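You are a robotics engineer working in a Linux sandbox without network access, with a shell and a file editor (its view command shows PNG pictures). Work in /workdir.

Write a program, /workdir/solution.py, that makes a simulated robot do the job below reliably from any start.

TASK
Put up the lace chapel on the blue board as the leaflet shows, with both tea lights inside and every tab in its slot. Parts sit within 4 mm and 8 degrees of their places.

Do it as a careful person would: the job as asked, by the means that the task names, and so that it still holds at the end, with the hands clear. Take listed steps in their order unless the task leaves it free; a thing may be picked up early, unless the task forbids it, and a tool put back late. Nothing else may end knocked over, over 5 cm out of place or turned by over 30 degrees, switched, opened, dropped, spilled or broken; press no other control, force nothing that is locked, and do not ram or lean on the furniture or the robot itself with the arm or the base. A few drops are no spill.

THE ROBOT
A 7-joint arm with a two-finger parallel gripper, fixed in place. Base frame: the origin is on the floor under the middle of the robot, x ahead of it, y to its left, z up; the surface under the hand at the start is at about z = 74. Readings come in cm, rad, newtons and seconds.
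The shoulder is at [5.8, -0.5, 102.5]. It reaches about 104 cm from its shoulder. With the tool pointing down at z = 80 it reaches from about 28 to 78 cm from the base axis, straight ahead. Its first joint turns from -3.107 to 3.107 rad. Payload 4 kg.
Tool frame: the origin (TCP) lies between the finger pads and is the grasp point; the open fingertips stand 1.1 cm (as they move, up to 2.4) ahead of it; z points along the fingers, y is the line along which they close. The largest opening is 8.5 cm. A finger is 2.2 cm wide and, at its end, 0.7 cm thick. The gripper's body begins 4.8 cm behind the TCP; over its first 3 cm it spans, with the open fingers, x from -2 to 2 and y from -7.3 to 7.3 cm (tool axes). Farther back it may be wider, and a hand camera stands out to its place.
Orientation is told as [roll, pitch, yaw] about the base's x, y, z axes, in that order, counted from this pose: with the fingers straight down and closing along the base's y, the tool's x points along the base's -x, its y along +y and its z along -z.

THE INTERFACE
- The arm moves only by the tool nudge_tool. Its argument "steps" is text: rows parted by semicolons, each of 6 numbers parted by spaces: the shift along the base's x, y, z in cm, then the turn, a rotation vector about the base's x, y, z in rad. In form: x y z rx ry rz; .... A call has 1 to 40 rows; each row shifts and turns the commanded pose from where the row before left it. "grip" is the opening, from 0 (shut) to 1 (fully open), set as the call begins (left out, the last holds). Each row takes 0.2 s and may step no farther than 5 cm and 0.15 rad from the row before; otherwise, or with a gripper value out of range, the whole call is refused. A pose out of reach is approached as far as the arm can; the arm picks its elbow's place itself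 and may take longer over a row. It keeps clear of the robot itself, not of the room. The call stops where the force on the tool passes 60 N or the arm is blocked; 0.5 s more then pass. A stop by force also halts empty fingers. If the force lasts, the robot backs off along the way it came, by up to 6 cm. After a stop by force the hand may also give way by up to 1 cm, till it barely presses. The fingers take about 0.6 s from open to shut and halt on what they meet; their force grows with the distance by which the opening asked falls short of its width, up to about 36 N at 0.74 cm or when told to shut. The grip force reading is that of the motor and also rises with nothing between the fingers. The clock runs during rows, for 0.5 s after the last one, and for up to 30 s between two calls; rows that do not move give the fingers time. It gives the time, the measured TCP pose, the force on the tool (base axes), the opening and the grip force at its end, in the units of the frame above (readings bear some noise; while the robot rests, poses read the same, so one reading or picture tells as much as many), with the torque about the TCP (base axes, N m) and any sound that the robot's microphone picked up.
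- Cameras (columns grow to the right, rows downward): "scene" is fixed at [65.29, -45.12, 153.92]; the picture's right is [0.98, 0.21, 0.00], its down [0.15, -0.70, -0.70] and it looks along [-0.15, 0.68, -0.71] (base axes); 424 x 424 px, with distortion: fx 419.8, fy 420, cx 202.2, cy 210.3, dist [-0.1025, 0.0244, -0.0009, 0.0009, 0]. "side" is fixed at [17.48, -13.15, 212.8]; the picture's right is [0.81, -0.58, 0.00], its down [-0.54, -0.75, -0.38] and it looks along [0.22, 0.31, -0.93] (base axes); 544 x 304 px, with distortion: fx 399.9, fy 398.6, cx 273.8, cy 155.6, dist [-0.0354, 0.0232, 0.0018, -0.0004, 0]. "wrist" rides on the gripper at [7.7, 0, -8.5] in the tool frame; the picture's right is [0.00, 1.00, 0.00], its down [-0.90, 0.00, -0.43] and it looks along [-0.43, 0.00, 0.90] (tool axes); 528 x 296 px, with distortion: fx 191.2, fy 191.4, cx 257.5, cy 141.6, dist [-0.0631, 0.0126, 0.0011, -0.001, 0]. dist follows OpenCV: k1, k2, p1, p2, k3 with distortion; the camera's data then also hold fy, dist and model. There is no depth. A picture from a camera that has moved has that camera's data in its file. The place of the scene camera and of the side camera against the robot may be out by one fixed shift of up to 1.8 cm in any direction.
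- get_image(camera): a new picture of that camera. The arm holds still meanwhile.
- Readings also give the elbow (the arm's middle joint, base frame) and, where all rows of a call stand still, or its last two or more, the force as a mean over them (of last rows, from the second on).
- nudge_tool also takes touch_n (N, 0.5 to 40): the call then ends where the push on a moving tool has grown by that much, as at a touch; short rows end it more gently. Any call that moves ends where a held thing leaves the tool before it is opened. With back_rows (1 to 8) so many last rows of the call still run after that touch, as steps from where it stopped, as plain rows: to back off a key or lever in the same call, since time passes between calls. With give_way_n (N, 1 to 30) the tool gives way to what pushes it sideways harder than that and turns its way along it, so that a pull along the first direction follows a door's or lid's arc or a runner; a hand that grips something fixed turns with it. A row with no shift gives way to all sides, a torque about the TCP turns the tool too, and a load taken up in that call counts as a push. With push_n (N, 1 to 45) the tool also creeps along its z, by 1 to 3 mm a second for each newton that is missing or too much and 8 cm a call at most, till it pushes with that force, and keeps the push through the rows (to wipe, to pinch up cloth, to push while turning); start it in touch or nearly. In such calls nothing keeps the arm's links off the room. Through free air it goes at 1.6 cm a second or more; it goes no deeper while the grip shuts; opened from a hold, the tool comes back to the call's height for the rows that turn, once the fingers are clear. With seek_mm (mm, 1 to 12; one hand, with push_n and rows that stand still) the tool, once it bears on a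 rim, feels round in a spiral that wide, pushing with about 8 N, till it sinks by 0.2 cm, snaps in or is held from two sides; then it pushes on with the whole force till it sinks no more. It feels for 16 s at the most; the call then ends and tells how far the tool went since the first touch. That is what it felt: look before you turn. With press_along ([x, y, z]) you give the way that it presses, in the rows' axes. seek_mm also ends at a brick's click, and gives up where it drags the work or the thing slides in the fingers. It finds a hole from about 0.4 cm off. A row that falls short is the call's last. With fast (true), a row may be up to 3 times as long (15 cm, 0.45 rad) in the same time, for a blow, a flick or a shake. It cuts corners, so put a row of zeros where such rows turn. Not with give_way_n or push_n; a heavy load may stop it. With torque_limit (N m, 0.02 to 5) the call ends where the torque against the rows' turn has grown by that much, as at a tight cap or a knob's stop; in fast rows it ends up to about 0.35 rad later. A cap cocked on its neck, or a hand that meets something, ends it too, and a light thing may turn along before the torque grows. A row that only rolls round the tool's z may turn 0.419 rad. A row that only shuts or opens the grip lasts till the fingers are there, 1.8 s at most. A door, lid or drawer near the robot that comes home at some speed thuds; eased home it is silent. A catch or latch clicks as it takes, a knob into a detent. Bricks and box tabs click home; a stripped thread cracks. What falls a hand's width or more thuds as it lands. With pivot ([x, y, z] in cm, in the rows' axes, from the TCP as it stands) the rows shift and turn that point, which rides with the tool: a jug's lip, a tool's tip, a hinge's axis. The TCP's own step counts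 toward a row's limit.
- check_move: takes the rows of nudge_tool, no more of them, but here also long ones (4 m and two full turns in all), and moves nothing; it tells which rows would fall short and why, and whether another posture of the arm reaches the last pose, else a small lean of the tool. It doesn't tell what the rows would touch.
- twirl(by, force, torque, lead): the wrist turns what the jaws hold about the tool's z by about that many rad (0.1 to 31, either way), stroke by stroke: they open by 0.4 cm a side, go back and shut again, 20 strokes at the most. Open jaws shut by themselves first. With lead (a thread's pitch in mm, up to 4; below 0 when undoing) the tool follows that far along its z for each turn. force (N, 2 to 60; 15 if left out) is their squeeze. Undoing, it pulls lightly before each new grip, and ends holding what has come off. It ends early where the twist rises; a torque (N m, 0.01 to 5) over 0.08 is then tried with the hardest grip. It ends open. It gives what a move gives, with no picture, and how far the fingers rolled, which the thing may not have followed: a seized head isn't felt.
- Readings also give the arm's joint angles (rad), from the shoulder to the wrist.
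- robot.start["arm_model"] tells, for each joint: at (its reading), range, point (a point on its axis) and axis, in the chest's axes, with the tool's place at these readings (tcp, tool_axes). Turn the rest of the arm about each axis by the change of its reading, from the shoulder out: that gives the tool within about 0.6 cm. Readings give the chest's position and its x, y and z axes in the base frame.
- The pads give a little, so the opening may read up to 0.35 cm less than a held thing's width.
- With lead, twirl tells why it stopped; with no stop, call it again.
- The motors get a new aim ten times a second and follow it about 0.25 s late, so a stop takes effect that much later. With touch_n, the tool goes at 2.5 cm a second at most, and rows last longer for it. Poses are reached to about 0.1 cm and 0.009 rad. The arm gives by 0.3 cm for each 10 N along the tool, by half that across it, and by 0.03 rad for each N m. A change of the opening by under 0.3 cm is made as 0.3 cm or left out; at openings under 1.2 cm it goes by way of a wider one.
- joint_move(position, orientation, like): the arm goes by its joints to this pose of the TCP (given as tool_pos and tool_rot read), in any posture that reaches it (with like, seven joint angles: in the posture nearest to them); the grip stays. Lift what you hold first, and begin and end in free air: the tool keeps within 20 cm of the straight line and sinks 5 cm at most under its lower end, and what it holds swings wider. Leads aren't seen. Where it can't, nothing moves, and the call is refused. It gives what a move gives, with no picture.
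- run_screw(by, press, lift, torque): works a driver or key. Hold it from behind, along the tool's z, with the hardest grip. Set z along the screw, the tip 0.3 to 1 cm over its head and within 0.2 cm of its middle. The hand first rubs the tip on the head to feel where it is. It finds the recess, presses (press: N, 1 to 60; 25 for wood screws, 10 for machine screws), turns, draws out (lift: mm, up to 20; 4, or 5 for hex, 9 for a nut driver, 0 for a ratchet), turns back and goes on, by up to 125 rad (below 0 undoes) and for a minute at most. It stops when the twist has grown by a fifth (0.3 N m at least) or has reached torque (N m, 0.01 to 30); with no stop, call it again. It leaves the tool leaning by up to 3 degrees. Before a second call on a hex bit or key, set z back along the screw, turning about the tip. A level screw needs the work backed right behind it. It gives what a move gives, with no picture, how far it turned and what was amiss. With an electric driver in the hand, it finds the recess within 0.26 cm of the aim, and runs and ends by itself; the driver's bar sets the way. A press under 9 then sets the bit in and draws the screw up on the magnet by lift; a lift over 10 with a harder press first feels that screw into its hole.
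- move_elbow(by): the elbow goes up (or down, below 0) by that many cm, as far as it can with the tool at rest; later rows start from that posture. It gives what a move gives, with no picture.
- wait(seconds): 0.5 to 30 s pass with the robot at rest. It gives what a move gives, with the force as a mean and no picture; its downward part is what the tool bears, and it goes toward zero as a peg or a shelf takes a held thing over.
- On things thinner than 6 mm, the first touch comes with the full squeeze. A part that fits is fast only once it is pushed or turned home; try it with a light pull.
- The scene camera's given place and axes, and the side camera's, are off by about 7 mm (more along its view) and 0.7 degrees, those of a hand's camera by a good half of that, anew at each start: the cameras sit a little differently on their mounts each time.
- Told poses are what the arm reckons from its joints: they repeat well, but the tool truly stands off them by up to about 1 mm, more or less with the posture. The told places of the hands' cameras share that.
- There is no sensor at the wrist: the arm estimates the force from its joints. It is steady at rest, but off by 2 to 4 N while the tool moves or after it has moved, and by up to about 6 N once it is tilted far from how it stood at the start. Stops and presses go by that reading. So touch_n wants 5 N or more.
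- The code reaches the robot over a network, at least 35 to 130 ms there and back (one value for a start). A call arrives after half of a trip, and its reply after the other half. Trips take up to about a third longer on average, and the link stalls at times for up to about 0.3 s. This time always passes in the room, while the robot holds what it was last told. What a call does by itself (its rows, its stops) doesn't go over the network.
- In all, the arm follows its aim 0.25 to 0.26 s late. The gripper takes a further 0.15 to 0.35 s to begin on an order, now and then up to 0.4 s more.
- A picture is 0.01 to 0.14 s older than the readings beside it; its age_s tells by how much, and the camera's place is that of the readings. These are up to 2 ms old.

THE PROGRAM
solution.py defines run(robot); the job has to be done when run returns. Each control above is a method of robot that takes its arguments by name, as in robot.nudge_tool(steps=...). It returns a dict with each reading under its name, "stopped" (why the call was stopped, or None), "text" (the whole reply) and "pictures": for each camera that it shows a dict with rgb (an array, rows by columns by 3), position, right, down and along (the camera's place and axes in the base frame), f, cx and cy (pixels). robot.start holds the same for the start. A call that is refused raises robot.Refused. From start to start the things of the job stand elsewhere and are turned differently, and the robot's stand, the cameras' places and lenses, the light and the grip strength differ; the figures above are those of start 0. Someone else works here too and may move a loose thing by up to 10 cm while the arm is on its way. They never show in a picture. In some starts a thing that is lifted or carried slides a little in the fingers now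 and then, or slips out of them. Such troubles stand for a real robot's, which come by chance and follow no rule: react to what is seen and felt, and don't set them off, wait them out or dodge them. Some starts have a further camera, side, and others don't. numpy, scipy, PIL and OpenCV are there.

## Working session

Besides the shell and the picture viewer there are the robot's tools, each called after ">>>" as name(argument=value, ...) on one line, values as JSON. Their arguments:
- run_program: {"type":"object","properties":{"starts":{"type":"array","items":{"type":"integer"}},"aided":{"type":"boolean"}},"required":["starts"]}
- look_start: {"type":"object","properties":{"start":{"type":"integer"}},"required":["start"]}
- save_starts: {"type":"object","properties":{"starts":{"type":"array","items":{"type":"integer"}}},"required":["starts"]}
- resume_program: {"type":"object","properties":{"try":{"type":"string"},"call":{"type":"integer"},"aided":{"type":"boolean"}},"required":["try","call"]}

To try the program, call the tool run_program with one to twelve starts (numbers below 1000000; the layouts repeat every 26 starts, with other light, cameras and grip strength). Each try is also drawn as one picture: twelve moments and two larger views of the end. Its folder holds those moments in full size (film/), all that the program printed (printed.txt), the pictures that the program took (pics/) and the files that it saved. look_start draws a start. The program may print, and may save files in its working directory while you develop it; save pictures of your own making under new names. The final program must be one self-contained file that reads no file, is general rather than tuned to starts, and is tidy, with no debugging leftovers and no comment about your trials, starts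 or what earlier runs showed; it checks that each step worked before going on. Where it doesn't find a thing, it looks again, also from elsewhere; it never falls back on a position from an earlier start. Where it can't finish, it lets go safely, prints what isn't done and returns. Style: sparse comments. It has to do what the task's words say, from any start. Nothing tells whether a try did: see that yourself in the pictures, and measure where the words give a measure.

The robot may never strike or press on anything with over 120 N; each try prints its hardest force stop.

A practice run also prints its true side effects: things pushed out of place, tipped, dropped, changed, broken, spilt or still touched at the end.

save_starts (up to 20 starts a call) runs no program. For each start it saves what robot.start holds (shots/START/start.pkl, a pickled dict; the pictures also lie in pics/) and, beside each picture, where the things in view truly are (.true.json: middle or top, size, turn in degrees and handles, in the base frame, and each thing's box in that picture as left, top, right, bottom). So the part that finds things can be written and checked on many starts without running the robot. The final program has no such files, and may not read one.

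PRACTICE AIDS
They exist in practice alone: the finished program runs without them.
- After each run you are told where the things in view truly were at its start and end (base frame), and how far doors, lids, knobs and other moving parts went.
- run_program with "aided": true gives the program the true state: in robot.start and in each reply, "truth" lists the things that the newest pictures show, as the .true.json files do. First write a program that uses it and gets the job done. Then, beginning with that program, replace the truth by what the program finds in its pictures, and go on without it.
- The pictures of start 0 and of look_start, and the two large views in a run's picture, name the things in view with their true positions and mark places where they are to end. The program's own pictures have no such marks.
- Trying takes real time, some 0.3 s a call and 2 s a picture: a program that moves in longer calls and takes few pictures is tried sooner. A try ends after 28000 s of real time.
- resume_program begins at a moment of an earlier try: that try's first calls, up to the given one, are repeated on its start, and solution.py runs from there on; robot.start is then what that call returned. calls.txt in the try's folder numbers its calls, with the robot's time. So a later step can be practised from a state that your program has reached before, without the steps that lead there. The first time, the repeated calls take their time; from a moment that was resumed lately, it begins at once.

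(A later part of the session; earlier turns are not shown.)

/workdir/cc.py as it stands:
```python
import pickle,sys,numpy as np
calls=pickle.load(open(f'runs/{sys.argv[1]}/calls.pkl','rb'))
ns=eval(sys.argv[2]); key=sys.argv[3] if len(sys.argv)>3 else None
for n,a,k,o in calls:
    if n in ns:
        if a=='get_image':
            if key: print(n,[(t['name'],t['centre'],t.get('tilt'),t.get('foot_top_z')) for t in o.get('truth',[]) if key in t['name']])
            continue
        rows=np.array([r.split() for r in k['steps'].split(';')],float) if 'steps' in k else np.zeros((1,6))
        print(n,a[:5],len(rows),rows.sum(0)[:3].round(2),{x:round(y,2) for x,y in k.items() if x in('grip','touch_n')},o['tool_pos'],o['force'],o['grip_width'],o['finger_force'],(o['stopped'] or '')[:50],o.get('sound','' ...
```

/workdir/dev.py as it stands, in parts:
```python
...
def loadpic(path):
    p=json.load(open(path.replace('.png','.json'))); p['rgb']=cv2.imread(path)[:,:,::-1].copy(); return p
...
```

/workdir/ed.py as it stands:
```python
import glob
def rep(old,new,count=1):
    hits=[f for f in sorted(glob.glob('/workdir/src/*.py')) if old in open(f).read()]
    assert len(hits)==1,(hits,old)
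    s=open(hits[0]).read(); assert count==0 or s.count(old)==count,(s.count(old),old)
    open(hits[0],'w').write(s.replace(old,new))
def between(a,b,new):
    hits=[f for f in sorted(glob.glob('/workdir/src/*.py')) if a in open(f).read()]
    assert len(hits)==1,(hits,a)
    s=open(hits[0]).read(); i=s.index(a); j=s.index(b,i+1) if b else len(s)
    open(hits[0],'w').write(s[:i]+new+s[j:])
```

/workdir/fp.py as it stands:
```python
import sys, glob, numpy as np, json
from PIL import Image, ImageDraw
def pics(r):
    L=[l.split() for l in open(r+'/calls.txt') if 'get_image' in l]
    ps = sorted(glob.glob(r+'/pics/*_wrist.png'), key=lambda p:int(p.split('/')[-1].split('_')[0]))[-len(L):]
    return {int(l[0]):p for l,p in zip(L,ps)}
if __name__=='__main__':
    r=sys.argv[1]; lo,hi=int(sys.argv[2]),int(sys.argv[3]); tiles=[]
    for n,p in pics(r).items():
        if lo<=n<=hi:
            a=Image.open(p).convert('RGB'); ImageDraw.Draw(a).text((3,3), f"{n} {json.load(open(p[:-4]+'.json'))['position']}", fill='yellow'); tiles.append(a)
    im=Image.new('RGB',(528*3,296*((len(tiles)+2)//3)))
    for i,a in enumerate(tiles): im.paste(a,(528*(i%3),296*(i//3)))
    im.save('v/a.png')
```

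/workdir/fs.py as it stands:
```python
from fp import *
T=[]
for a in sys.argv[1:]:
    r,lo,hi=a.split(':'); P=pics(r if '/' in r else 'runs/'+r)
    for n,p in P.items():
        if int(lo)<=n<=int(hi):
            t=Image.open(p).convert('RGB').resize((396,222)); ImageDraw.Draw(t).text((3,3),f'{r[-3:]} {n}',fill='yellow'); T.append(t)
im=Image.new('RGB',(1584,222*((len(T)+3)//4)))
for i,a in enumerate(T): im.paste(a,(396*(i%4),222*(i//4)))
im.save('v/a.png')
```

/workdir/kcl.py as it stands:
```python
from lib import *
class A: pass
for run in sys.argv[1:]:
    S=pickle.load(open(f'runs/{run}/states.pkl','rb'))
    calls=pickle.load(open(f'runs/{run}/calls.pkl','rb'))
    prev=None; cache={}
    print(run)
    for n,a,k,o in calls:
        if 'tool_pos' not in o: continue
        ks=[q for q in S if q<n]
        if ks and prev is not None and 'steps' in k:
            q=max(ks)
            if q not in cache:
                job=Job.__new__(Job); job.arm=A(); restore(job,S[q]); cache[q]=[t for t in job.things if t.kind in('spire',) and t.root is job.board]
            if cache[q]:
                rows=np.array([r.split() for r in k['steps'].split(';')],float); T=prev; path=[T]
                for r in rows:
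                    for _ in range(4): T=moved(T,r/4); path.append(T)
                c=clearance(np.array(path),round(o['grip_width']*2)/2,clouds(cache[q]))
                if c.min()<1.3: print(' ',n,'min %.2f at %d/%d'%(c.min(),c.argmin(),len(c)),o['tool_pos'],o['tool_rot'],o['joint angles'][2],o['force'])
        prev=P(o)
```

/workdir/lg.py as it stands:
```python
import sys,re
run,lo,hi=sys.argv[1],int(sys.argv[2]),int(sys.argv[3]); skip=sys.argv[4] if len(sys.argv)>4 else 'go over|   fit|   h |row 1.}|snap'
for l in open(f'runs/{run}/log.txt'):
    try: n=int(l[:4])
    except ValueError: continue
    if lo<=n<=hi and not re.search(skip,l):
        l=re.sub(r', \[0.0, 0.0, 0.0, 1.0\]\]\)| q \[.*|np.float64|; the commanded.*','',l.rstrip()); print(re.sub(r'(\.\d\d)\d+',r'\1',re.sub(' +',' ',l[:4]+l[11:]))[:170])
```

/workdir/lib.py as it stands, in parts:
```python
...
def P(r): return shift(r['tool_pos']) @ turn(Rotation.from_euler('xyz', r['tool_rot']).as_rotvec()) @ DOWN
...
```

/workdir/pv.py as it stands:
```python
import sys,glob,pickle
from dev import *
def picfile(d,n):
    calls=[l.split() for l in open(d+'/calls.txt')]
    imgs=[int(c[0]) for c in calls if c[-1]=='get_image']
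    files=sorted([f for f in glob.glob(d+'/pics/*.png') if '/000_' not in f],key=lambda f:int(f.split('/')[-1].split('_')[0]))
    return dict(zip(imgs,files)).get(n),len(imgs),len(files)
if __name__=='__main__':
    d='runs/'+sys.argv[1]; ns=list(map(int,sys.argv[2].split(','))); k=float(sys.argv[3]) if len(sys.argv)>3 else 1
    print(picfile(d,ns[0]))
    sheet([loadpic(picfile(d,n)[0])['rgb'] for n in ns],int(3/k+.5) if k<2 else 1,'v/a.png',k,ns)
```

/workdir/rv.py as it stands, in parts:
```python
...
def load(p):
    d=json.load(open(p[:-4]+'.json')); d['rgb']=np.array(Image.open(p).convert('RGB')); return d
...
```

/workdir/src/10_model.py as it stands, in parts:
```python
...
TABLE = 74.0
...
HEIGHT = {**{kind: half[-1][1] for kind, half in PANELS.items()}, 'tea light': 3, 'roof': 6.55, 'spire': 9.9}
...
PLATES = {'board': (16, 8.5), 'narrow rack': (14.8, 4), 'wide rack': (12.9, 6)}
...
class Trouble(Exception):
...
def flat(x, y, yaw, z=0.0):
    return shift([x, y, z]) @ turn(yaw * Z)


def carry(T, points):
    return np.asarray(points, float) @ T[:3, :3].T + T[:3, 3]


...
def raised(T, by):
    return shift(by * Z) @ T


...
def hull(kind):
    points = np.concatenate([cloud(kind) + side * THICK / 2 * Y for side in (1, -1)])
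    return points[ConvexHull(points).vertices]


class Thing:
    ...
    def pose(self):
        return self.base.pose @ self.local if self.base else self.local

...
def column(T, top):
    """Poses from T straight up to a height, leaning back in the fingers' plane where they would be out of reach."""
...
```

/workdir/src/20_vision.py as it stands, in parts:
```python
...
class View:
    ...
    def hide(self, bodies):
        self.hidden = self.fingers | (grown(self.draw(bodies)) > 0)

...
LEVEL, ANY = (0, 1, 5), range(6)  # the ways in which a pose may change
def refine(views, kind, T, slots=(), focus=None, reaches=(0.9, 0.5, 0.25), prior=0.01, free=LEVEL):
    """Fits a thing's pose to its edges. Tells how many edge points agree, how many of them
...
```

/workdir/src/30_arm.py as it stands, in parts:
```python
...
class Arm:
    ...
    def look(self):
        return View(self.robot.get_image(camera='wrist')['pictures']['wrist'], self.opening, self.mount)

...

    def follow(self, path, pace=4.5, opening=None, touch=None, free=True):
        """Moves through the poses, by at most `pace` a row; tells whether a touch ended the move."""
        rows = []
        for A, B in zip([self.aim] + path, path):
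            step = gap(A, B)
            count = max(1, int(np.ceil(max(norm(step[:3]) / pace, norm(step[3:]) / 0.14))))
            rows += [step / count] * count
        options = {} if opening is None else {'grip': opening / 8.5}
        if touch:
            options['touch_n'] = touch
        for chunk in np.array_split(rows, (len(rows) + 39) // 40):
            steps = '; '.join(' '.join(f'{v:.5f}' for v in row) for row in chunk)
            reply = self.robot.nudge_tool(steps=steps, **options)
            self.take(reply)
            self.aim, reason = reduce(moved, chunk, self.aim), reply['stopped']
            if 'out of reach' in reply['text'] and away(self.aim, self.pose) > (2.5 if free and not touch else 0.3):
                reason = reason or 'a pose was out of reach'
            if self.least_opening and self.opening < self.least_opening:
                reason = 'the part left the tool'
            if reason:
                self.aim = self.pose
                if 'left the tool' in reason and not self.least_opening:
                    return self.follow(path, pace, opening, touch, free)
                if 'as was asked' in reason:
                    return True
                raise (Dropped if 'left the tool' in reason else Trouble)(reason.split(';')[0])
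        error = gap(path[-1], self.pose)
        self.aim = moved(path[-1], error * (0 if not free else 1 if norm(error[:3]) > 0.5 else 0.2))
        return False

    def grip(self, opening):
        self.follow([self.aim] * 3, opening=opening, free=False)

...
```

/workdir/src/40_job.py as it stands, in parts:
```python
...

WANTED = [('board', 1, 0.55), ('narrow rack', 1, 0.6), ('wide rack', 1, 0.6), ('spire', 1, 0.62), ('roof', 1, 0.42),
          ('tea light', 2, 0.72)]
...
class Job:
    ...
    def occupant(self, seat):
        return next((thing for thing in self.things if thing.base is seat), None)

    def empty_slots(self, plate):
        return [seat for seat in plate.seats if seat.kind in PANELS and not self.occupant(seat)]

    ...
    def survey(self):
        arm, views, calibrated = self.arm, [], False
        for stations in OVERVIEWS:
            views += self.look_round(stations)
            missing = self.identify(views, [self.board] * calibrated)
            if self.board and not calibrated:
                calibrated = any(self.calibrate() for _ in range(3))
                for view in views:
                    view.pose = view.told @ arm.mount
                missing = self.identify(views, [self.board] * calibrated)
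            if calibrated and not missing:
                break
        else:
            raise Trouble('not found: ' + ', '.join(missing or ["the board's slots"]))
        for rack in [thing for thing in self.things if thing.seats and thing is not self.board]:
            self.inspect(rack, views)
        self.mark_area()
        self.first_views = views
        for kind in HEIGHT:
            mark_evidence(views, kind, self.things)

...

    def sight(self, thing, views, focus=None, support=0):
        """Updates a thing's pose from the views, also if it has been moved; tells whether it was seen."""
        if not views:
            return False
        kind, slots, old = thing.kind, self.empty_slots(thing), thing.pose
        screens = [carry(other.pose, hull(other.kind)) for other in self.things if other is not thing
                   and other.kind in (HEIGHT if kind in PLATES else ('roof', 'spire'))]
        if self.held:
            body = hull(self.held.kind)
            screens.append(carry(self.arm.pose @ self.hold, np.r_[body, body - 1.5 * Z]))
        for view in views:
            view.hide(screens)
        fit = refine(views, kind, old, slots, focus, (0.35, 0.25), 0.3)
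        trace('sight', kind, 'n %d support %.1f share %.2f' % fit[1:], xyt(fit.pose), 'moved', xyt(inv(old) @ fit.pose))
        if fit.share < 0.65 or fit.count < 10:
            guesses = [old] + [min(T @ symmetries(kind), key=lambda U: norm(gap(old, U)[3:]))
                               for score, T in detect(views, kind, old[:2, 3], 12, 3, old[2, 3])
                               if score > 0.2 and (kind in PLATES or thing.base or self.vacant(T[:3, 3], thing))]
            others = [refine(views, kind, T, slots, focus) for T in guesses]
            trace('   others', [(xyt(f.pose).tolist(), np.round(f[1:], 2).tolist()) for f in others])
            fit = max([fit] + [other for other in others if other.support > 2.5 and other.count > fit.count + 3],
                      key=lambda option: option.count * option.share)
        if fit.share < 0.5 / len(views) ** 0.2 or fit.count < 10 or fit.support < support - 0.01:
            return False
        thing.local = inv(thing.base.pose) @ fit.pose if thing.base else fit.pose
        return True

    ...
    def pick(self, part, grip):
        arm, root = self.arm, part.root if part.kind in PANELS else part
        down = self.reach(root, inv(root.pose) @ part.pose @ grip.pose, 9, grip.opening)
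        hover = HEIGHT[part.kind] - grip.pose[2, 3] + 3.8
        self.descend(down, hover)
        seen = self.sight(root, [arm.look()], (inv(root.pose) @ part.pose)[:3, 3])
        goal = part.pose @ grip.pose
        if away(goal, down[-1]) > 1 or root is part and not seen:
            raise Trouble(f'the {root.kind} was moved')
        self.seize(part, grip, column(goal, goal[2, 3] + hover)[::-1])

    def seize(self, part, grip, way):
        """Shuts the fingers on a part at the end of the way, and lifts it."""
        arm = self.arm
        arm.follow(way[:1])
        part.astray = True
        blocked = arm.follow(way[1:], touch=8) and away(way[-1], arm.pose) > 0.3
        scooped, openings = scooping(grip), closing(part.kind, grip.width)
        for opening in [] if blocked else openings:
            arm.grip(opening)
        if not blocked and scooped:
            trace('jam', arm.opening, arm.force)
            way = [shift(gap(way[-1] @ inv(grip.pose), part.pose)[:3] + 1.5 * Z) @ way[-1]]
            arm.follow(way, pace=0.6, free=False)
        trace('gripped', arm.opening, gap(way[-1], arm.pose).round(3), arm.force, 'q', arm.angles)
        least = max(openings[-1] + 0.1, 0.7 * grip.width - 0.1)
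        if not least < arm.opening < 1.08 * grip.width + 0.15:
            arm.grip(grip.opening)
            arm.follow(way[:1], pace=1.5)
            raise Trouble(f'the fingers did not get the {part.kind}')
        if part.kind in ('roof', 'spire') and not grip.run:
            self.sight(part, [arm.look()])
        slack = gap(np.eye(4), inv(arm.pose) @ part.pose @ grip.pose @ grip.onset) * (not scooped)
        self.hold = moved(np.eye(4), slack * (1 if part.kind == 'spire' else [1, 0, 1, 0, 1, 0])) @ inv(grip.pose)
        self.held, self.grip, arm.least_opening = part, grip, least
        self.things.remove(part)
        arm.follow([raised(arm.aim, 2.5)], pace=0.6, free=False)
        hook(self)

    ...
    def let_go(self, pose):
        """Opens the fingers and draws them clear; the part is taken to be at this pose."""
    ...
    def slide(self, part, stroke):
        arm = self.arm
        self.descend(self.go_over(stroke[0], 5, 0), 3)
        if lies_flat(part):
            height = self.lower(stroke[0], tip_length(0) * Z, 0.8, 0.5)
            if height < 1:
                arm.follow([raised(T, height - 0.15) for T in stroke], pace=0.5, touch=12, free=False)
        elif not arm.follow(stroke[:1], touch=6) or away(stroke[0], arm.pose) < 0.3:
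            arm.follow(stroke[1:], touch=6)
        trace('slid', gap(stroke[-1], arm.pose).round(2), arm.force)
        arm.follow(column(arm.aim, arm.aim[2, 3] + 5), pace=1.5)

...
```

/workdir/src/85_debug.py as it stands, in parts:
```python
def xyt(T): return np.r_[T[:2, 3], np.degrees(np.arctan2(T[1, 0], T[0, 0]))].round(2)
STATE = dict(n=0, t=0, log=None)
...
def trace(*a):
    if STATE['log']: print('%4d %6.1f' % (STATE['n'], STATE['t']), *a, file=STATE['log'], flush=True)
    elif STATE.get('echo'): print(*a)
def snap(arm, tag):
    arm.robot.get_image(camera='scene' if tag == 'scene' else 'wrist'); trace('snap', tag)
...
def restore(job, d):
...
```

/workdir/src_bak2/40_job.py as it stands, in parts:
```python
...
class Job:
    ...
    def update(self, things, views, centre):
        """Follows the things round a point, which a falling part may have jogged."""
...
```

View /workdir/v/a.png

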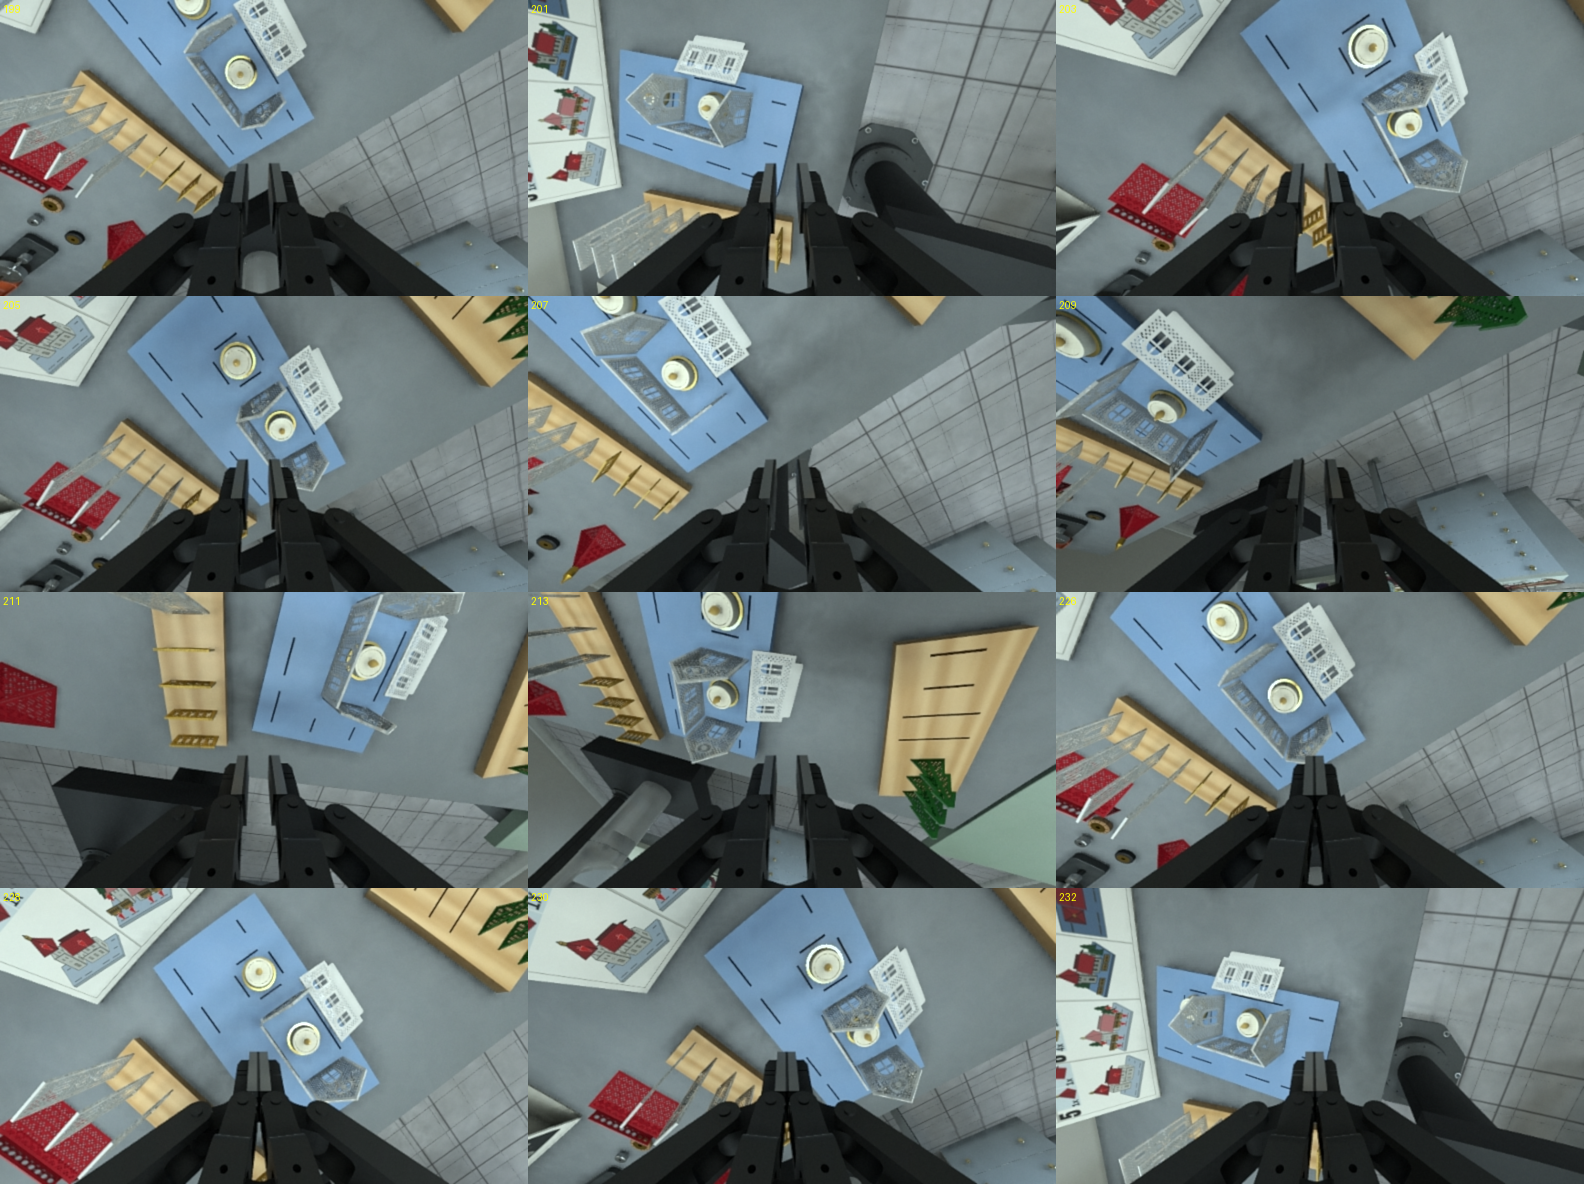

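```bash
cd /workdir && cat mk.py; cat x/slip.py; cat > e7.py <<'E'
from ed import *
rep("def follow(self, path, pace=4.5, opening=None, touch=None, free=True):","def follow(self, path, pace=4.5, opening=None, touch=None, free=True, push=None):")
rep('''            options['touch_n'] = touch
''','''            options['touch_n'] = touch
        if push:
            options.update(push_n=push, press_along=[0, 0, -1])
''')
rep("return self.follow(path, pace, opening, touch, free)","return self.follow(path, pace, opening, touch, free, push)")
rep('''                arm.follow([raised(T, height - 0.15) for T in stroke], pace=0.5, touch=12, free=False)
''','''                arm.follow([raised(T, height - 0.15) for T in stroke], pace=0.25, push=6)
                arm.aim = arm.pose
''')
E
python3 e7.py && python3 mk.py 048_start576 213
```

```text
import sys,glob,pickle
s=''.join(open(f).read() for f in sorted(glob.glob('src/*.py')))
a=[x for x in sys.argv[1:] if not x.endswith('.py')]
if a:
    st=pickle.load(open(f'runs/{a[0]}/states.pkl','rb')); n=int(a[1])
    s+=f"\nSTATE['n']={n}\nJob.survey=lambda job: restore(job,{st[n]!r})\n"
for x in sys.argv[1:]:
    if x.endswith('.py'): s+=open(x).read()
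compile(s,'s','exec'); open('solution.py','w').write(s)

_H=dict(done=set(),rng=None,rows=None,count=3,kinds=('fir','fence','roof','spire','gable'))
def hook(job):
    part=job.held
    if _H['rng'] is None:
        _H['rng']=rng=np.random.default_rng(int(abs(job.board.pose[0,3])*1e6)); _H['job']=job
        pool=[t for t in job.things+[part] if t.kind in (_H['kinds'] or set(HEIGHT)-{'tea light'})]
        _H['targets']=[pool[i] for i in rng.permutation(len(pool))[:_H['count']]]
    if part in _H['targets']:
        _H['targets'].remove(part)
        _H['rows']=int(_H['rng'].choice([1,3,4,5,6,7,8,10,11,12,14,16,18,21,24,31,40,55]))
_get=Spy.__getattr__
def _nudge(s,**k):
    f=_get(s,'nudge_tool'); job=_H.get('job')
    if _H['rows'] is None: return f(**k)
    rows=k['steps'].split(';')
    if not job.held or 'touch_n' in k: _H['rows']=min(_H['rows'],len(rows)//2)
    if len(rows)<=_H['rows']:
        _H['rows']-=len(rows); return f(**k)
    n,_H['rows']=_H['rows'],None
    if not job.held: return f(**k)
    if n: f(**{**k,'steps':';'.join(rows[:n])})
    out=f(steps=';'.join(rows[n:n+3]),grip=min(1,(job.grip.width+1.2)/8.5))
    out=f(steps='0 0 0 0 0 0;0 0 0 0 0 0',grip=0)
    trace('FORCED',job.held.kind,out['tool_pos'],out['grip_width'])
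    if out['grip_width']<0.1: out['stopped']='the held thing left the tool'
    else: out['stopped']='left the tool in part'
    return out
Spy.nudge_tool=_nudge
def _build(job):
    for kinds in STEPS:
        try: job.complete(kinds)
        except Trouble as t:
            trace('GAVE UP',t); print('GAVE UP',t)
            job.things=[p for p in job.things if not p.astray]
    job.review(); job.complete(())
Job.build=_build
```

>>> resume_program(try="048_start576", call=213)

```text
start 576: the program ran to its end; ended at 1976 s after 1076 calls; force stops 0; side effects: none; picture: runs/049_start576/film.png
truly, at the start (base frame, cm): blue slotted board middle [49.7, -22.7, 75.1], turned 177.0 degrees; lace fence middle [32.1, -5.9, 76.8], turned -83.0 degrees; lace fence middle [35.9, -5.5, 76.8], turned -83.0 degrees; lace fence middle [39.7, -5.0, 76.8], turned -83.0 degrees; lace fence middle [43.4, -4.5, 76.8], turned -83.0 degrees; tall lace wall middle [47.3, -4.0, 81.1], turned -83.0 degrees; tall lace wall middle [51.1, -3.5, 81.1], turned -83.0 degrees; tall lace wall middle [54.9, -3.1, 81.1], turned -83.0 degrees; tall lace wall middle [58.6, -2.6, 81.1], turned -83.0 degrees; lace fir middle [35.6, -58.9, 79.2], turned -70.0 degrees; lace fir middle [39.2, -57.6, 79.2], turned -70.0 degrees; lace fir middle [42.7, -56.3, 79.2], turned -70.0 degrees; long lace wall middle [46.3, -55.0, 77.9], turned -70.0 degrees; long lace wall middle [49.9, -53.6, 77.9], turned -70.0 degrees; lace gable middle [53.4, -52.3, 79.9], turned -70.0 degrees; lace gable middle [57.0, -51.0, 79.9], turned -70.0 degrees
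truly, at the end (base frame, cm): blue slotted board middle [49.6, -22.7, 75.1], turned 177.0 degrees; lace fence middle [55.5, -16.8, 76.8], turned -3.0 degrees; lace fence middle [38.0, -15.9, 76.8], turned -3.0 degrees; lace fence middle [44.3, -16.2, 76.8], turned -3.0 degrees; lace fence middle [61.9, -17.2, 76.8], turned -3.0 degrees; tall lace wall middle [53.6, -25.7, 81.1], turned -93.0 degrees; tall lace wall middle [59.0, -26.0, 81.1], turned -93.0 degrees; tall lace wall middle [56.4, -23.2, 81.1], turned -3.0 degrees; tall lace wall middle [56.1, -28.5, 81.1], turned -3.0 degrees; lace fir middle [62.8, -27.9, 79.2], turned -3.0 degrees; lace fir middle [36.3, -21.5, 79.2], turned -3.0 degrees; lace fir middle [35.9, -27.5, 79.2], turned -3.0 degrees; long lace wall middle [45.4, -28.9, 77.9], turned -3.0 degrees; long lace wall middle [45.8, -21.7, 77.9], turned -3.0 degrees; lace gable middle [40.0, -25.0, 79.9], turned -93.0 degrees; lace gable middle [51.1, -25.6, 79.9], turned -93.0 degrees
The chapel is up.
```

```bash
cd /workdir; python3 lg.py 049_start576 0 1100 | grep -E 'FOUND|RESCUE|PUSH|slid |TROUBLE|SET deck|TRY long|!!|jam' | cut -c1-170 | head -80
```

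```text
 229 FOUND 1.57 ('long wall', [[-0.99, -0.05, 0.00, 45.43], [0.05, -0.99, -0.00, -28.81], [0.00, -0.00, 1.0, 74.53]
 403 !! {'stopped': "stopped in row 12: the force on the tool changed by as much as was asked
 618 TROUBLE the fence does not go into its slot [ 53.62 -16.8 176.5 ] 81.33
 654 FOUND 1.78 ('fence', [[-0.13, -0.99, -0.03, 31.94], [0.99, -0.13, -0.00, -5.99], [0.00, -0.03, 0.99, 74.54]
 803 !! {'stopped': "stopped in row 7: the force on the tool changed by as much as was asked
 929 FOUND 1.56 ('roof', [[-0.99, -0.05, -0.00, 45.02], [0.05, -0.99, 0.01, -25.34], [-0.00, 0.01, 1.0, 80.43]
 929 RESCUE cost 0.2 = pick 0.2 (own 0.1) put 0.1 then 0.0 w (0.25, 1.3) at [0.1 0. 7.5] dir [-0.06 0. -1. ] to roof board
 966 FOUND 1.34 ('spire', [[-0.25, -0.43, -0.86, 54.92], [-0.48, 0.83, -0.27, -34.39], [0.83, 0.35, -0.42, 78.45]
 983 FOUND 1.45 ('spire', [[0.44, -0.25, -0.85, 54.90], [-0.82, -0.48, -0.27, -34.47], [-0.34, 0.83, -0.43, 78.37]
 983 RESCUE cost 129.6 = pick 111.9 (own 6.0) put 1.3 then 16.3 w (0.25, 1.3) at [-1.2 3.8 -0.3] dir [ 0.48 -0.39 0.79] to table table
 999 FOUND 1.94 ('roof', [[-0.99, -0.05, -0.00, 45.57], [0.05, -0.99, 0.01, -25.35], [-0.00, 0.01, 1.0, 80.46]
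1016 FOUND 1.60 ('spire', [[0.26, 0.43, -0.86, 54.90], [0.50, -0.82, -0.25, -34.48], [-0.81, -0.36, -0.44, 78.52]
1016 RESCUE cost 118.0 = pick 100.4 (own 6.0) put 1.3 then 16.3 w (0.25, 1.3) at [-1.2 3.8 -0.3] dir [ 0.48 -0.39 0.79] to table table
1035 FOUND 1.45 ('spire', [[0.25, 0.44, -0.85, 54.88], [0.50, -0.81, -0.27, -34.50], [-0.82, -0.36, -0.43, 78.45]
1035 RESCUE cost 123.4 = pick 105.7 (own 6.0) put 1.3 then 16.3 w (0.25, 1.3) at [-1.2 3.8 -0.3] dir [ 0.48 -0.39 0.79] to table table
1035 PUSH 78.02 False [2.76 1.17 0. 0. 0. 0. ] [-0. 0. -1.]
1040 slid [-0.01 -0.01 -0.03 0. -0. 0. ] [-0.7 -0.8 -0.3]
1058 FOUND 1.48 ('spire', [[-0.43, 0.26, -0.86, 54.89], [0.82, 0.50, -0.26, -34.49], [0.36, -0.82, -0.43, 78.50]
1058 RESCUE cost 123.4 = pick 105.7 (own 6.0) put 1.3 then 16.3 w (0.25, 1.3) at [-1.2 3.8 -0.3] dir [ 0.48 -0.39 0.79] to table table
1076 FOUND 1.42 ('spire', [[-0.25, -0.44, -0.85, 54.87], [-0.50, 0.81, -0.27, -34.50], [0.82, 0.36, -0.43, 78.44]
1076 RESCUE cost 123.4 = pick 105.7 (own 6.0) put 1.3 then 16.3 w (0.25, 1.3) at [-1.2 3.8 -0.3] dir [ 0.48 -0.39 0.79] to table table
1081 !! {'stopped': "stopped in row 1: the force on the tool changed by as much as was asked
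1083 TROUBLE the fingers did not get the spire [ 55.63 -33.64 -45.41] 86.94
1100 FOUND 1.56 ('spire', [[-0.26, -0.43, -0.86, 54.90], [-0.50, 0.82, -0.26, -34.50], [0.82, 0.36, -0.43, 78.48]
1100 RESCUE cost 131.4 = pick 113.7 (own 6.0) put 1.3 then 16.3 w (0.25, 1.3) at [-1.2 3.8 -0.3] dir [ 0.48 -0.39 0.79] to table table
```

```bash
cd /workdir && python3 lg.py 049_start576 355 480 | cut -c1-150 | head -70; python3 cc.py 049_start576 'range(396,412)'; head -3 runs/049_start576/calls.txt; grep -c get_image runs/049_start576/calls.txt; ls runs/049_start576/pics | grep -c wrist.png
```

```text
 357 SET roof left -0.01
 361 sight board n 70 support 11.0 share 1.00 [ 49.64 -22.67 176.83] moved [-0. -0.02 -0.07]
 361 sight roof n 64 support 12.1 share 1.00 [ 45.54 -25.34 -2.81] moved [-0.05 -0.07 0.29]
 361 CHECK roof [0.05 0.09 0. ] [0. 0. 0.4]
 361 plan cost 0.0
 361 == spire [33.23 19.66 69.52] to [-6.8 2.8 0. ] grasp [ 0. -0. 9.3] lean 0 cost 0.0
 364 sight spire n 48 support 22.0 share 0.85 [33.37 19.62 71.22] moved [ 0.01 -0.15 1.7 ]
 366 sight spire n 46 support 21.0 share 0.81 [33.4 19.6 71.31] moved [-0.01 -0.03 0.09]
 369 gripped 1.48 [-0.04 -0.01 0.01 0.00 -0.00 0.00] [-0.7 1.1 1. ]
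 370 sight spire n 40 support 14.0 share 0.98 [33.41 19.62 71.23] moved [ 0.03 -0.01 -0.08]
 373 sight board n 71 support 29.0 share 1.00 [ 49.64 -22.71 176.81] moved [-0. 0.04 -0.02]
 375 sight board n 73 support 27.0 share 1.00 [ 49.66 -22.7 176.87] moved [-0.01 -0.01 0.06]
 382 SET spire left 0.11
 386 sight board n 125 support 34.0 share 0.97 [ 49.67 -22.7 176.85] moved [-0.01 -0. -0.02]
 386 sight spire n 31 support 13.0 share 0.90 [ 56.29 -25.86 -1.84] moved [0. 0. 1.3]
 386 CHECK spire [ 0.01 -0. 0. ] [0. 0. 1.3]
 386 plan cost 6.2
 386 == fence [32.02 -6.01 97.29] to [ -5.6 -6.2 180. ] grasp [ 2.2 -0. 4.7] lean 23 cost 4.8
 390 sight narrow rack n 118 support 40.0 share 0.95 [45.01 -4.26 7.43] moved [-0.19 0.09 0.14]
 392 sight narrow rack n 67 support 12.0 share 0.59 [45.03 -4.25 7.48] moved [0.02 0.01 0.05]
 392 others [([45.17, -4.23, 7.53], [75.0, 21.0, 1.0]), ([45.06, -3.91, 4.72], [47.0, 20.0, 0.51]), ([43.41, -4.46, 7.33], [47.0, 0.0, 0.04]), ([47.03
 395 gripped 0.24 [-0.03 -0.02 -0.01 0.00 0.00 -0.00] [-1.2 -0.1 -0.3]
 399 sight board n 35 support 8.0 share 0.56 [ 49.6 -22.73 176.86] moved [0.07 0.03 0.01]
 399 others [([49.59, -22.72, 176.82], [35.0, 8.0, 0.56]), ([43.77, -22.41, 176.89], [25.0, 1.0, 0.13]), ([59.69, -30.05, 143.11], [5.0, 1.0, 0.09]), 
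 401 sight board n 20 support 7.0 share 0.58 [ 49.65 -22.71 176.75] moved [-0.06 -0.02 -0.11]
 401 others [([49.68, -22.7, 176.65], [20.0, 7.0, 0.58]), ([57.94, -29.73, 144.34], [4.0, 1.0, 0.1]), ([49.22, -31.78, -124.81], [3.0, 1.0, 0.09]), ([
 403 !! {'stopped': "stopped in row 12: the force on the tool changed by as much as was asked
 408 TRY fence 0 0 left 2.00
 410 sight board n 17 support 6.0 share 0.57 [ 49.66 -22.69 176.71] moved [-0.01 -0.02 -0.04]
 410 others [([49.68, -22.67, 176.67], [16.0, 5.0, 0.57]), ([47.99, -31.71, -115.83], [1.0, 0.0, 0.06]), ([57.86, -29.62, 144.68], [4.0, 1.0, 0.11]), 
 420 SLID 0.85
 426 TRY fence 0 0 left 1.20
 432 TRY fence -0.09 0.0 left 1.19
 438 TRY fence 0.0 -0.09 left 1.18
 444 TRY fence 0.0 0.09 left 1.19
 450 TRY fence 0.09 0.0 left 1.19
 456 TRY fence 0.2 -0.09 left 1.22
 458 sight board n 15 support 5.0 share 0.55 [ 49.68 -22.67 176.68] moved [-0.01 -0.01 -0.03]
 458 others [([49.7, -22.66, 176.61], [15.0, 5.0, 0.55]), ([48.34, -31.34, -125.03], [1.0, 0.0, 0.05]), ([57.66, -29.7, 144.47], [4.0, 0.0, 0.08]), ([
 468 SLID 0.02
 474 TRY fence -0.2 -0.09 left 1.19
 480 TRY fence 0.32 -0.09 left 1.24
396 nudge 5 [0.  0.  2.5] {} [31.69, -3.86, 81.69] [0.4, -1.2, -3.3] 0.24 33.8  
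397 nudge 36 [8.62 0.16 8.47] {} [40.3, -3.6, 90.21] [-0.1, -0.3, -2.7] 0.24 34.1  
398 nudge 36 [ 13.1  -13.09   1.76] {} [53.35, -16.71, 91.88] [0.3, 0.9, -3.2] 0.24 34.1  
400 nudge 4 [-0.06 -0.03 -7.52] {} [53.35, -16.7, 84.43] [0.4, 0.0, -2.9] 0.24 33.9  
402 nudge 1 [0.07 0.01 0.01] {} [53.46, -16.67, 84.43] [0.3, -0.1, -3.2] 0.24 34.3  
403 nudge 12 [-0.01 -0.01 -3.54] {'touch_n': 5} [53.38, -16.75, 81.31] [1.2, 0.2, -2.5] 0.24 33.8 stopped in row 12: the force on the tool changed b 
404 nudge 1 [0.  0.  0.4] {} [53.38, -16.76, 81.71] [0.6, -0.1, -3.9] 0.24 34.0  
405 nudge 1 [ 0.04  0.05 -0.2 ] {} [53.46, -16.63, 81.47] [0.4, -0.1, -2.7] 0.24 34.4  
406 nudge 1 [-0.02 -0.07 -0.2 ] {} [53.37, -16.69, 81.3] [0.4, -0.5, -1.6] 0.24 34.0  
407 nudge 1 [ 0.04 -0.01 -0.2 ] {} [53.45, -16.74, 81.29] [-0.8, -0.6, 1.6] 0.24 33.5  
408 nudge 1 [-0.03  0.04 -0.2 ] {} [53.44, -16.76, 81.26] [-0.7, -1.0, 5.0] 0.24 33.4  
409 nudge 4 [0.  0.  1.9] {} [53.49, -16.67, 82.84] [0.0, 0.2, -3.3] 0.24 33.5  
411 nudge 1 [0.06 0.58 0.05] {} [53.49, -16.1, 82.84] [0.5, -0.3, -2.3] 0.24 33.7  
1 2.2 s nudge_tool
2 8.8 s joint_move
3 8.8 s get_image
289
236
```

```bash
cd /workdir && sed -i 's/return {int(l\[0\]):p for l,p in zip(L,ps)}/return {int(l[0]):p for l,p in zip(L[-len(ps):],ps)}/' fp.py; tail -1 runs/049_start576/calls.txt; tail -1 runs/049_start576/log.txt; python3 lg.py 049_start576 480 930 | grep -E '==|TRY|SLID|CHECK|sight (roof|spire)|presence' | cut -c1-130 | tail -45; python3 kcl.py 049_start576 | awk '$3<0.5' | awk 'NR%6==1' | cut -c1-120| head -30
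```

```text
1289 1976.0 s get_image
1289 1976.0 snap end
 588 TRY fence -0.18 0.0 left 1.22
 594 TRY fence 0.0 -0.18 left 1.19
 600 TRY fence 0.0 0.18 left 1.16
 612 SLID -0.01
 618 TRY fence 0.18 0.0 left 1.21
 654 CHECK fence [-0.04 -0. -0.05] [-0. -0.2 -0. ]
 654 == fence [43.18 -4.42 97.8 ] to [-12. -6.2 180. ] grasp [-0. 0. 4.1] lean 0 cost 0.6
 673 TRY fence 0 0 left 0.96
 685 SLID -0.05
 692 TRY fence 0 0 left 1.02
 703 TRY fence -0.09 0.0 left 0.06
 706 CHECK fence [0. 0. 0.] [ 0. 0. -0.]
 706 == fence [39.45 -4.96 97.82] to [ 5.6 -6.2 180. ] grasp [-0. 0. 4.1] lean 0 cost 0.5
 730 TRY fence 0 0 left -0.00
 733 CHECK fence [0. 0. 0.] [ 0. 0. -0.]
 733 == fence [35.61 -5.59 98.03] to [ 12. -6.2 180. ] grasp [-0. 0. 4.1] lean 0 cost 0.3
 757 TRY fence 0 0 left 0.01
 760 CHECK fence [0. 0. 0.] [ 0. 0. -0.]
 760 == fence [31.71 -6.16 98.06] to [ -5.6 -6.2 180. ] grasp [ 2.2 -0. 4.7] lean 23 cost 4.8
 786 TRY fence 0 0 left -0.01
 789 CHECK fence [0. 0. 0.] [0. 0. 0.]
 789 == fir [ 35.44 -58.98 110.56] to [-13.4 4.5 0. ] grasp [-0.6 0. 7.7] lean 8 cost 2.3
 808 TRY fir 0 0 left 3.62
 820 SLID 2.56
 826 TRY fir 0 0 left 1.05
 837 TRY fir -0.09 0.0 left 0.07
 840 CHECK fir [0. 0. 0.] [ 0. 0. -0.]
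 840 == fir [ 42.45 -56.37 110.51] to [13.4 5.5 0. ] grasp [-0. 0. 7.7] lean 0 cost 0.5
 864 TRY fir 0 0 left 0.01
 867 CHECK fir [0. 0. 0.] [0. 0. 0.]
 867 == fir [ 38.77 -57.61 110.14] to [ 13.4 -0.5 180. ] grasp [-0. 0. 7.7] lean 0 cost 0.1
 891 TRY fir 0 0 left -0.01
 894 CHECK fir [0. 0. 0.] [0. 0. 0.]
 911 sight roof n 473 support 91.8 share 0.83 [ 45.03 -25.36 -2.83] moved [-0.48 -0. -0.16]
 911 CHECK roof [0.53 0.1 0. ] [0. 0. 0.2]
 911 sight spire n 2 support 0.1 share 0.01 [ 56.27 -25.86 -0.81] moved [ 0.03 -0. 0.9 ]
 911 presence fence 0.85 1670
 911 presence fence 0.83 2205
 911 presence fence 0.83 2174
 911 presence fence 0.82 1932
 911 presence fir 0.44 493
 911 presence fir 0.47 2034
 911 presence fir 0.53 2682
 929 sight spire n 0 support 0.0 share 0.03 [ 56.24 -25.85 -1.71] moved [0. 0. 0.]
 929 CHECK roof [ 0.53 0.07 -0.01] [0.7 0.1 0. ]
049_start576
  490 min 0.49 at 0/5 [53.79, -16.85, 81.39] [0.002, -0.393, -0.058] 0.054 [-0.8, 0.0, -1.4]
  502 min 0.35 at 3/5 [54.0, -16.84, 81.36] [0.004, -0.391, -0.058] 0.066 [-0.7, 1.9, 0.0]
  527 min 0.20 at 0/5 [54.13, -16.84, 81.37] [0.002, -0.394, -0.059] 0.065 [0.5, 0.0, 2.9]
  539 min -0.20 at 4/5 [54.18, -16.86, 81.36] [0.005, -0.392, -0.061] 0.061 [-0.7, 0.5, 3.6]
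```

```bash
cd /workdir && python3 -c "
import fp; print([n for n in fp.pics('runs/049_start576') if 395<n<850])"; rm -f v/a.png; python3 fs.py 049_start576:399:640 049_start576:764:845
```

```text
[399, 401, 410, 458, 506, 554, 602, 638, 640, 642, 645, 648, 650, 652, 654, 656, 658, 664, 666, 675, 708, 710, 716, 718, 735, 737, 743, 745, 763, 765, 772, 774, 791, 793, 799, 801, 810, 842, 844]
```

View /workdir/v/a.png

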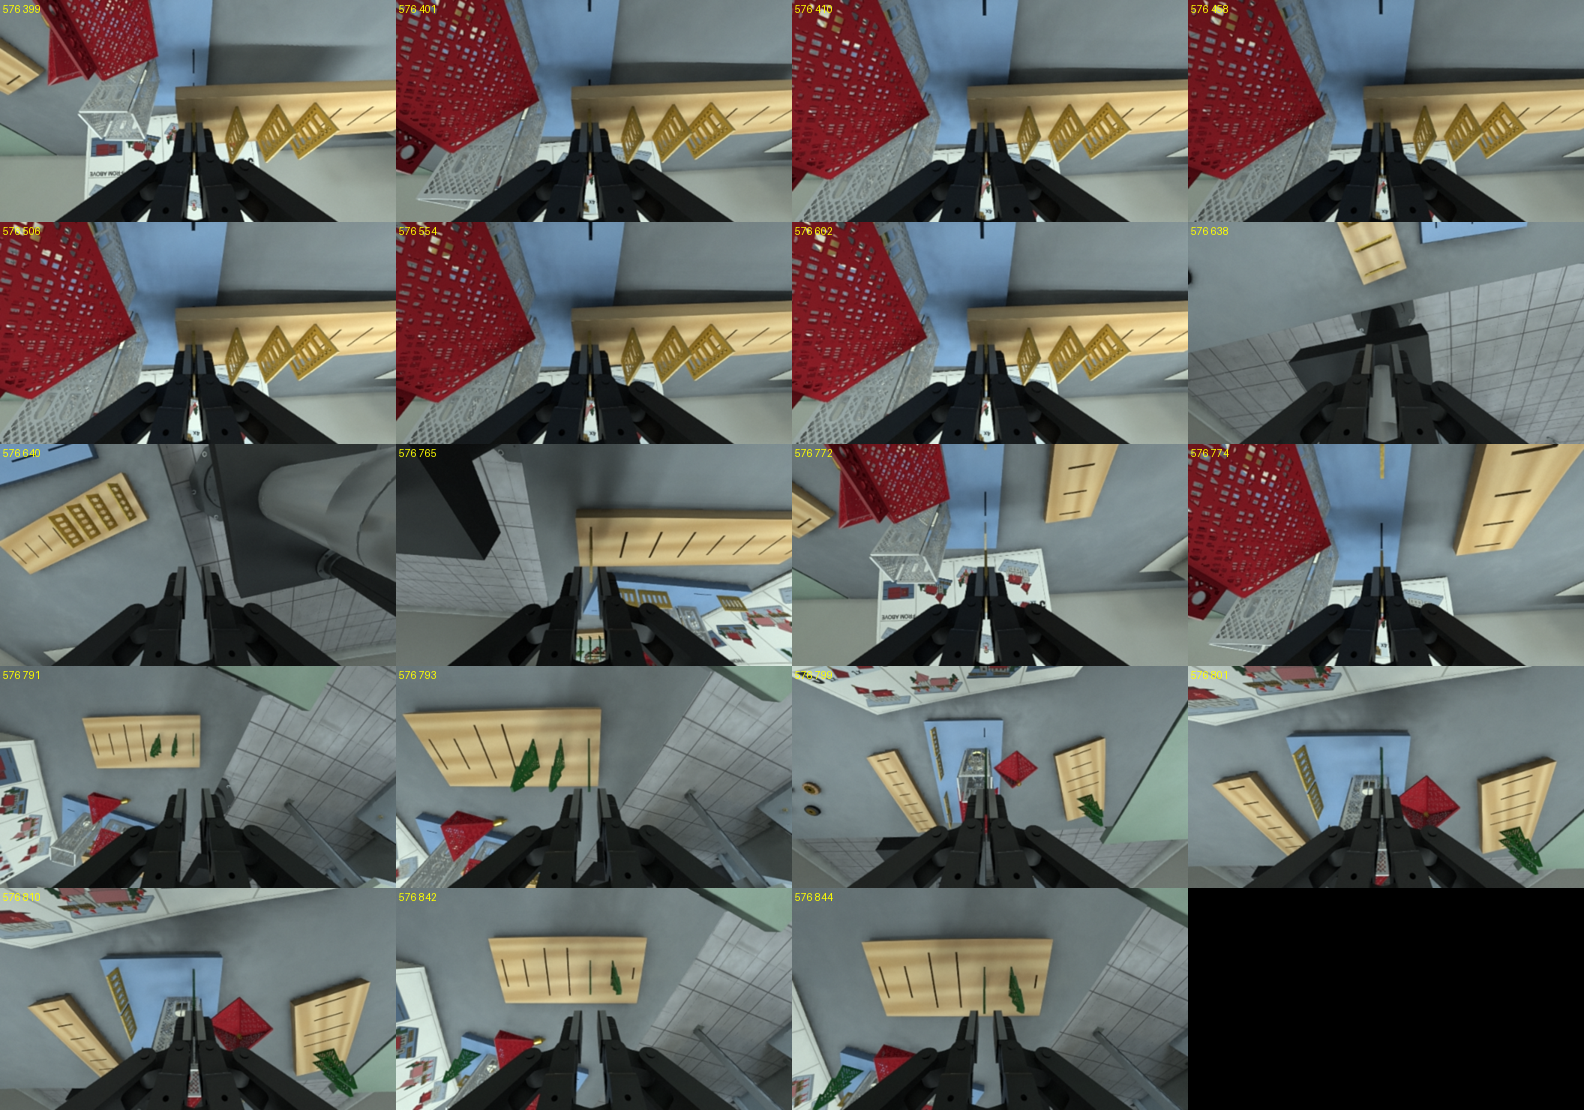

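```bash
cd /workdir && cat > e8.py <<'E'
from ed import *
rep('''        self.seize(part, grip, column(goal, goal[2, 3] + hover)[::-1])
''','''        self.seize(part, grip, column(goal, goal[2, 3] + hover)[::-1])
        if root is not part and self.came_along(root, part.base.local[:3, 3]):
            arm.follow([raised(arm.aim, -LIFT)], pace=0.5, touch=10, free=False)
            self.let_go(part.pose)
            raise Trouble(f'the {part.kind} sticks in its rack')

    def came_along(self, rack, spot):
        """Whether a rack has risen with the panel that was drawn from it at this spot."""
        views, slots = [self.arm.look()], self.empty_slots(rack)
        resting = refine(views, rack.kind, rack.pose, slots, spot, (0.5, 0.25), 0.3)
        hanging = refine(views, rack.kind, raised(rack.pose, LIFT), slots, spot, (0.9, 0.5, 0.25), 0.1, ANY)
        trace('ALONG', resting.count, hanging.count, '%.1f' % (carry(hanging.pose, spot) - carry(rack.pose, spot))[2], '%.2f %.2f' % (resting.share, hanging.share))
        return hanging.count > 1.3 * resting.count + 5 and (carry(hanging.pose, spot) - carry(rack.pose, spot))[2] > 1
''')
rep("arm.follow([raised(arm.aim, 2.5)], pace=0.6, free=False)","arm.follow([raised(arm.aim, LIFT)], pace=0.6, free=False)")
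rep('''WANTED = [(''','''LIFT = 2.5  # how far a part is drawn up before it travels
WANTED = [(''')
E
python3 e8.py; cat > al.py <<'E'
from lib import *
import fp
STATE['echo']=1
class A: pass
run='049_start576'
S=pickle.load(open(f'runs/{run}/states.pkl','rb')); C={n:o for n,a,k,o in pickle.load(open(f'runs/{run}/calls.pkl','rb'))}
P_=fp.pics('runs/'+run)
for n in (399,401,410):
    job=Job.__new__(Job); job.arm=A(); restore(job,S[386])
    rack=[t for t in job.things if t.kind=='narrow rack'][0]
    rack.local=raised(P(C[n-1])@inv(P(C[395]))@flat(45.17,-4.23,np.radians(7.53),TABLE),-2.5)
    job.arm.look=lambda: View(loadpic(P_[n]),0.25,job.arm.mount)
    print(job.came_along(rack,rack.seats[0].local[:3,3]))
E
python3 al.py; python3 mk.py 049_start576 386
```

```text
ALONG 15 2 2.5 0.05 0.03
False
ALONG 16 1 2.5 0.05 0.02
False
ALONG 16 1 2.5 0.05 0.02
False
```

```bash
cd /workdir && cat > e9.py <<'E'
from ed import *
between('    def came_along(self','    def seize(self','''    def came_along(self, rack, spot):
        """Whether a rack has left the table with the panel that was drawn from it at this spot."""
        view = self.arm.look()
        view.hide(self.screens(rack))
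        fit = refine([view], rack.kind, rack.pose, self.empty_slots(rack), spot, prior=0.1)
        trace('ALONG', rack.kind, np.round(fit[1:], 2), xyt(inv(rack.pose) @ fit.pose), self.arm.force)
        return fit.share < 0.2

''')
between('    def sight(self, thing','        for view in views:\n            view.hide(screens)','''    def screens(self, thing):
        """The bodies that may hide a thing's edges."""
        screens = [carry(other.pose, hull(other.kind)) for other in self.things if other is not thing
                   and other.kind in (HEIGHT if thing.kind in PLATES else ('roof', 'spire'))]
        if self.held:
            body = hull(self.held.kind)
            screens.append(carry(self.arm.pose @ self.hold, np.r_[body, body - 1.5 * Z]))
        return screens

    def sight(self, thing, views, focus=None, support=0):
        """Updates a thing's pose from the views, also if it has been moved; tells whether it was seen."""
        if not views:
            return False
        kind, slots, old = thing.kind, self.empty_slots(thing), thing.pose
''')
rep("view.hide(screens)","view.hide(self.screens(thing))")
E
python3 e9.py; cat > x/lift.py <<'E'

def _build(job):
    arm=job.arm
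    rack=[t for t in job.things if t.kind=='narrow rack'][0]; rack.local=flat(45.17,-4.23,np.radians(7.53),TABLE)
    part=job.occupant(rack.seats[0]); job.things.remove(part); arm.aim=arm.pose
    job.held,job.hold=part,inv(raised(arm.pose,-2.5))@part.pose
    for i in range(3):
        job.came_along(rack,rack.seats[0].local[:3,3]); snap(arm,'scene')
        arm.follow([raised(arm.aim,-LIFT)],pace=.5,touch=10,free=False); trace(arm.pose[2,3],arm.force)
        arm.look()
        if i: arm.grip(1.3); arm.grip(0)
        arm.follow([raised(arm.aim,LIFT)],pace=.6,free=False)
    job.held=None
Job.build=_build
Job.finish=lambda job: None
E
python3 mk.py 049_start576 386 x/lift.py; sed -n '393,398p' runs/049_start576/calls.txt
```

```text
393 553.6 s nudge_tool
394 555.5 s nudge_tool
395 557.1 s nudge_tool
396 559.0 s nudge_tool
397 566.8 s nudge_tool
398 574.5 s nudge_tool
```

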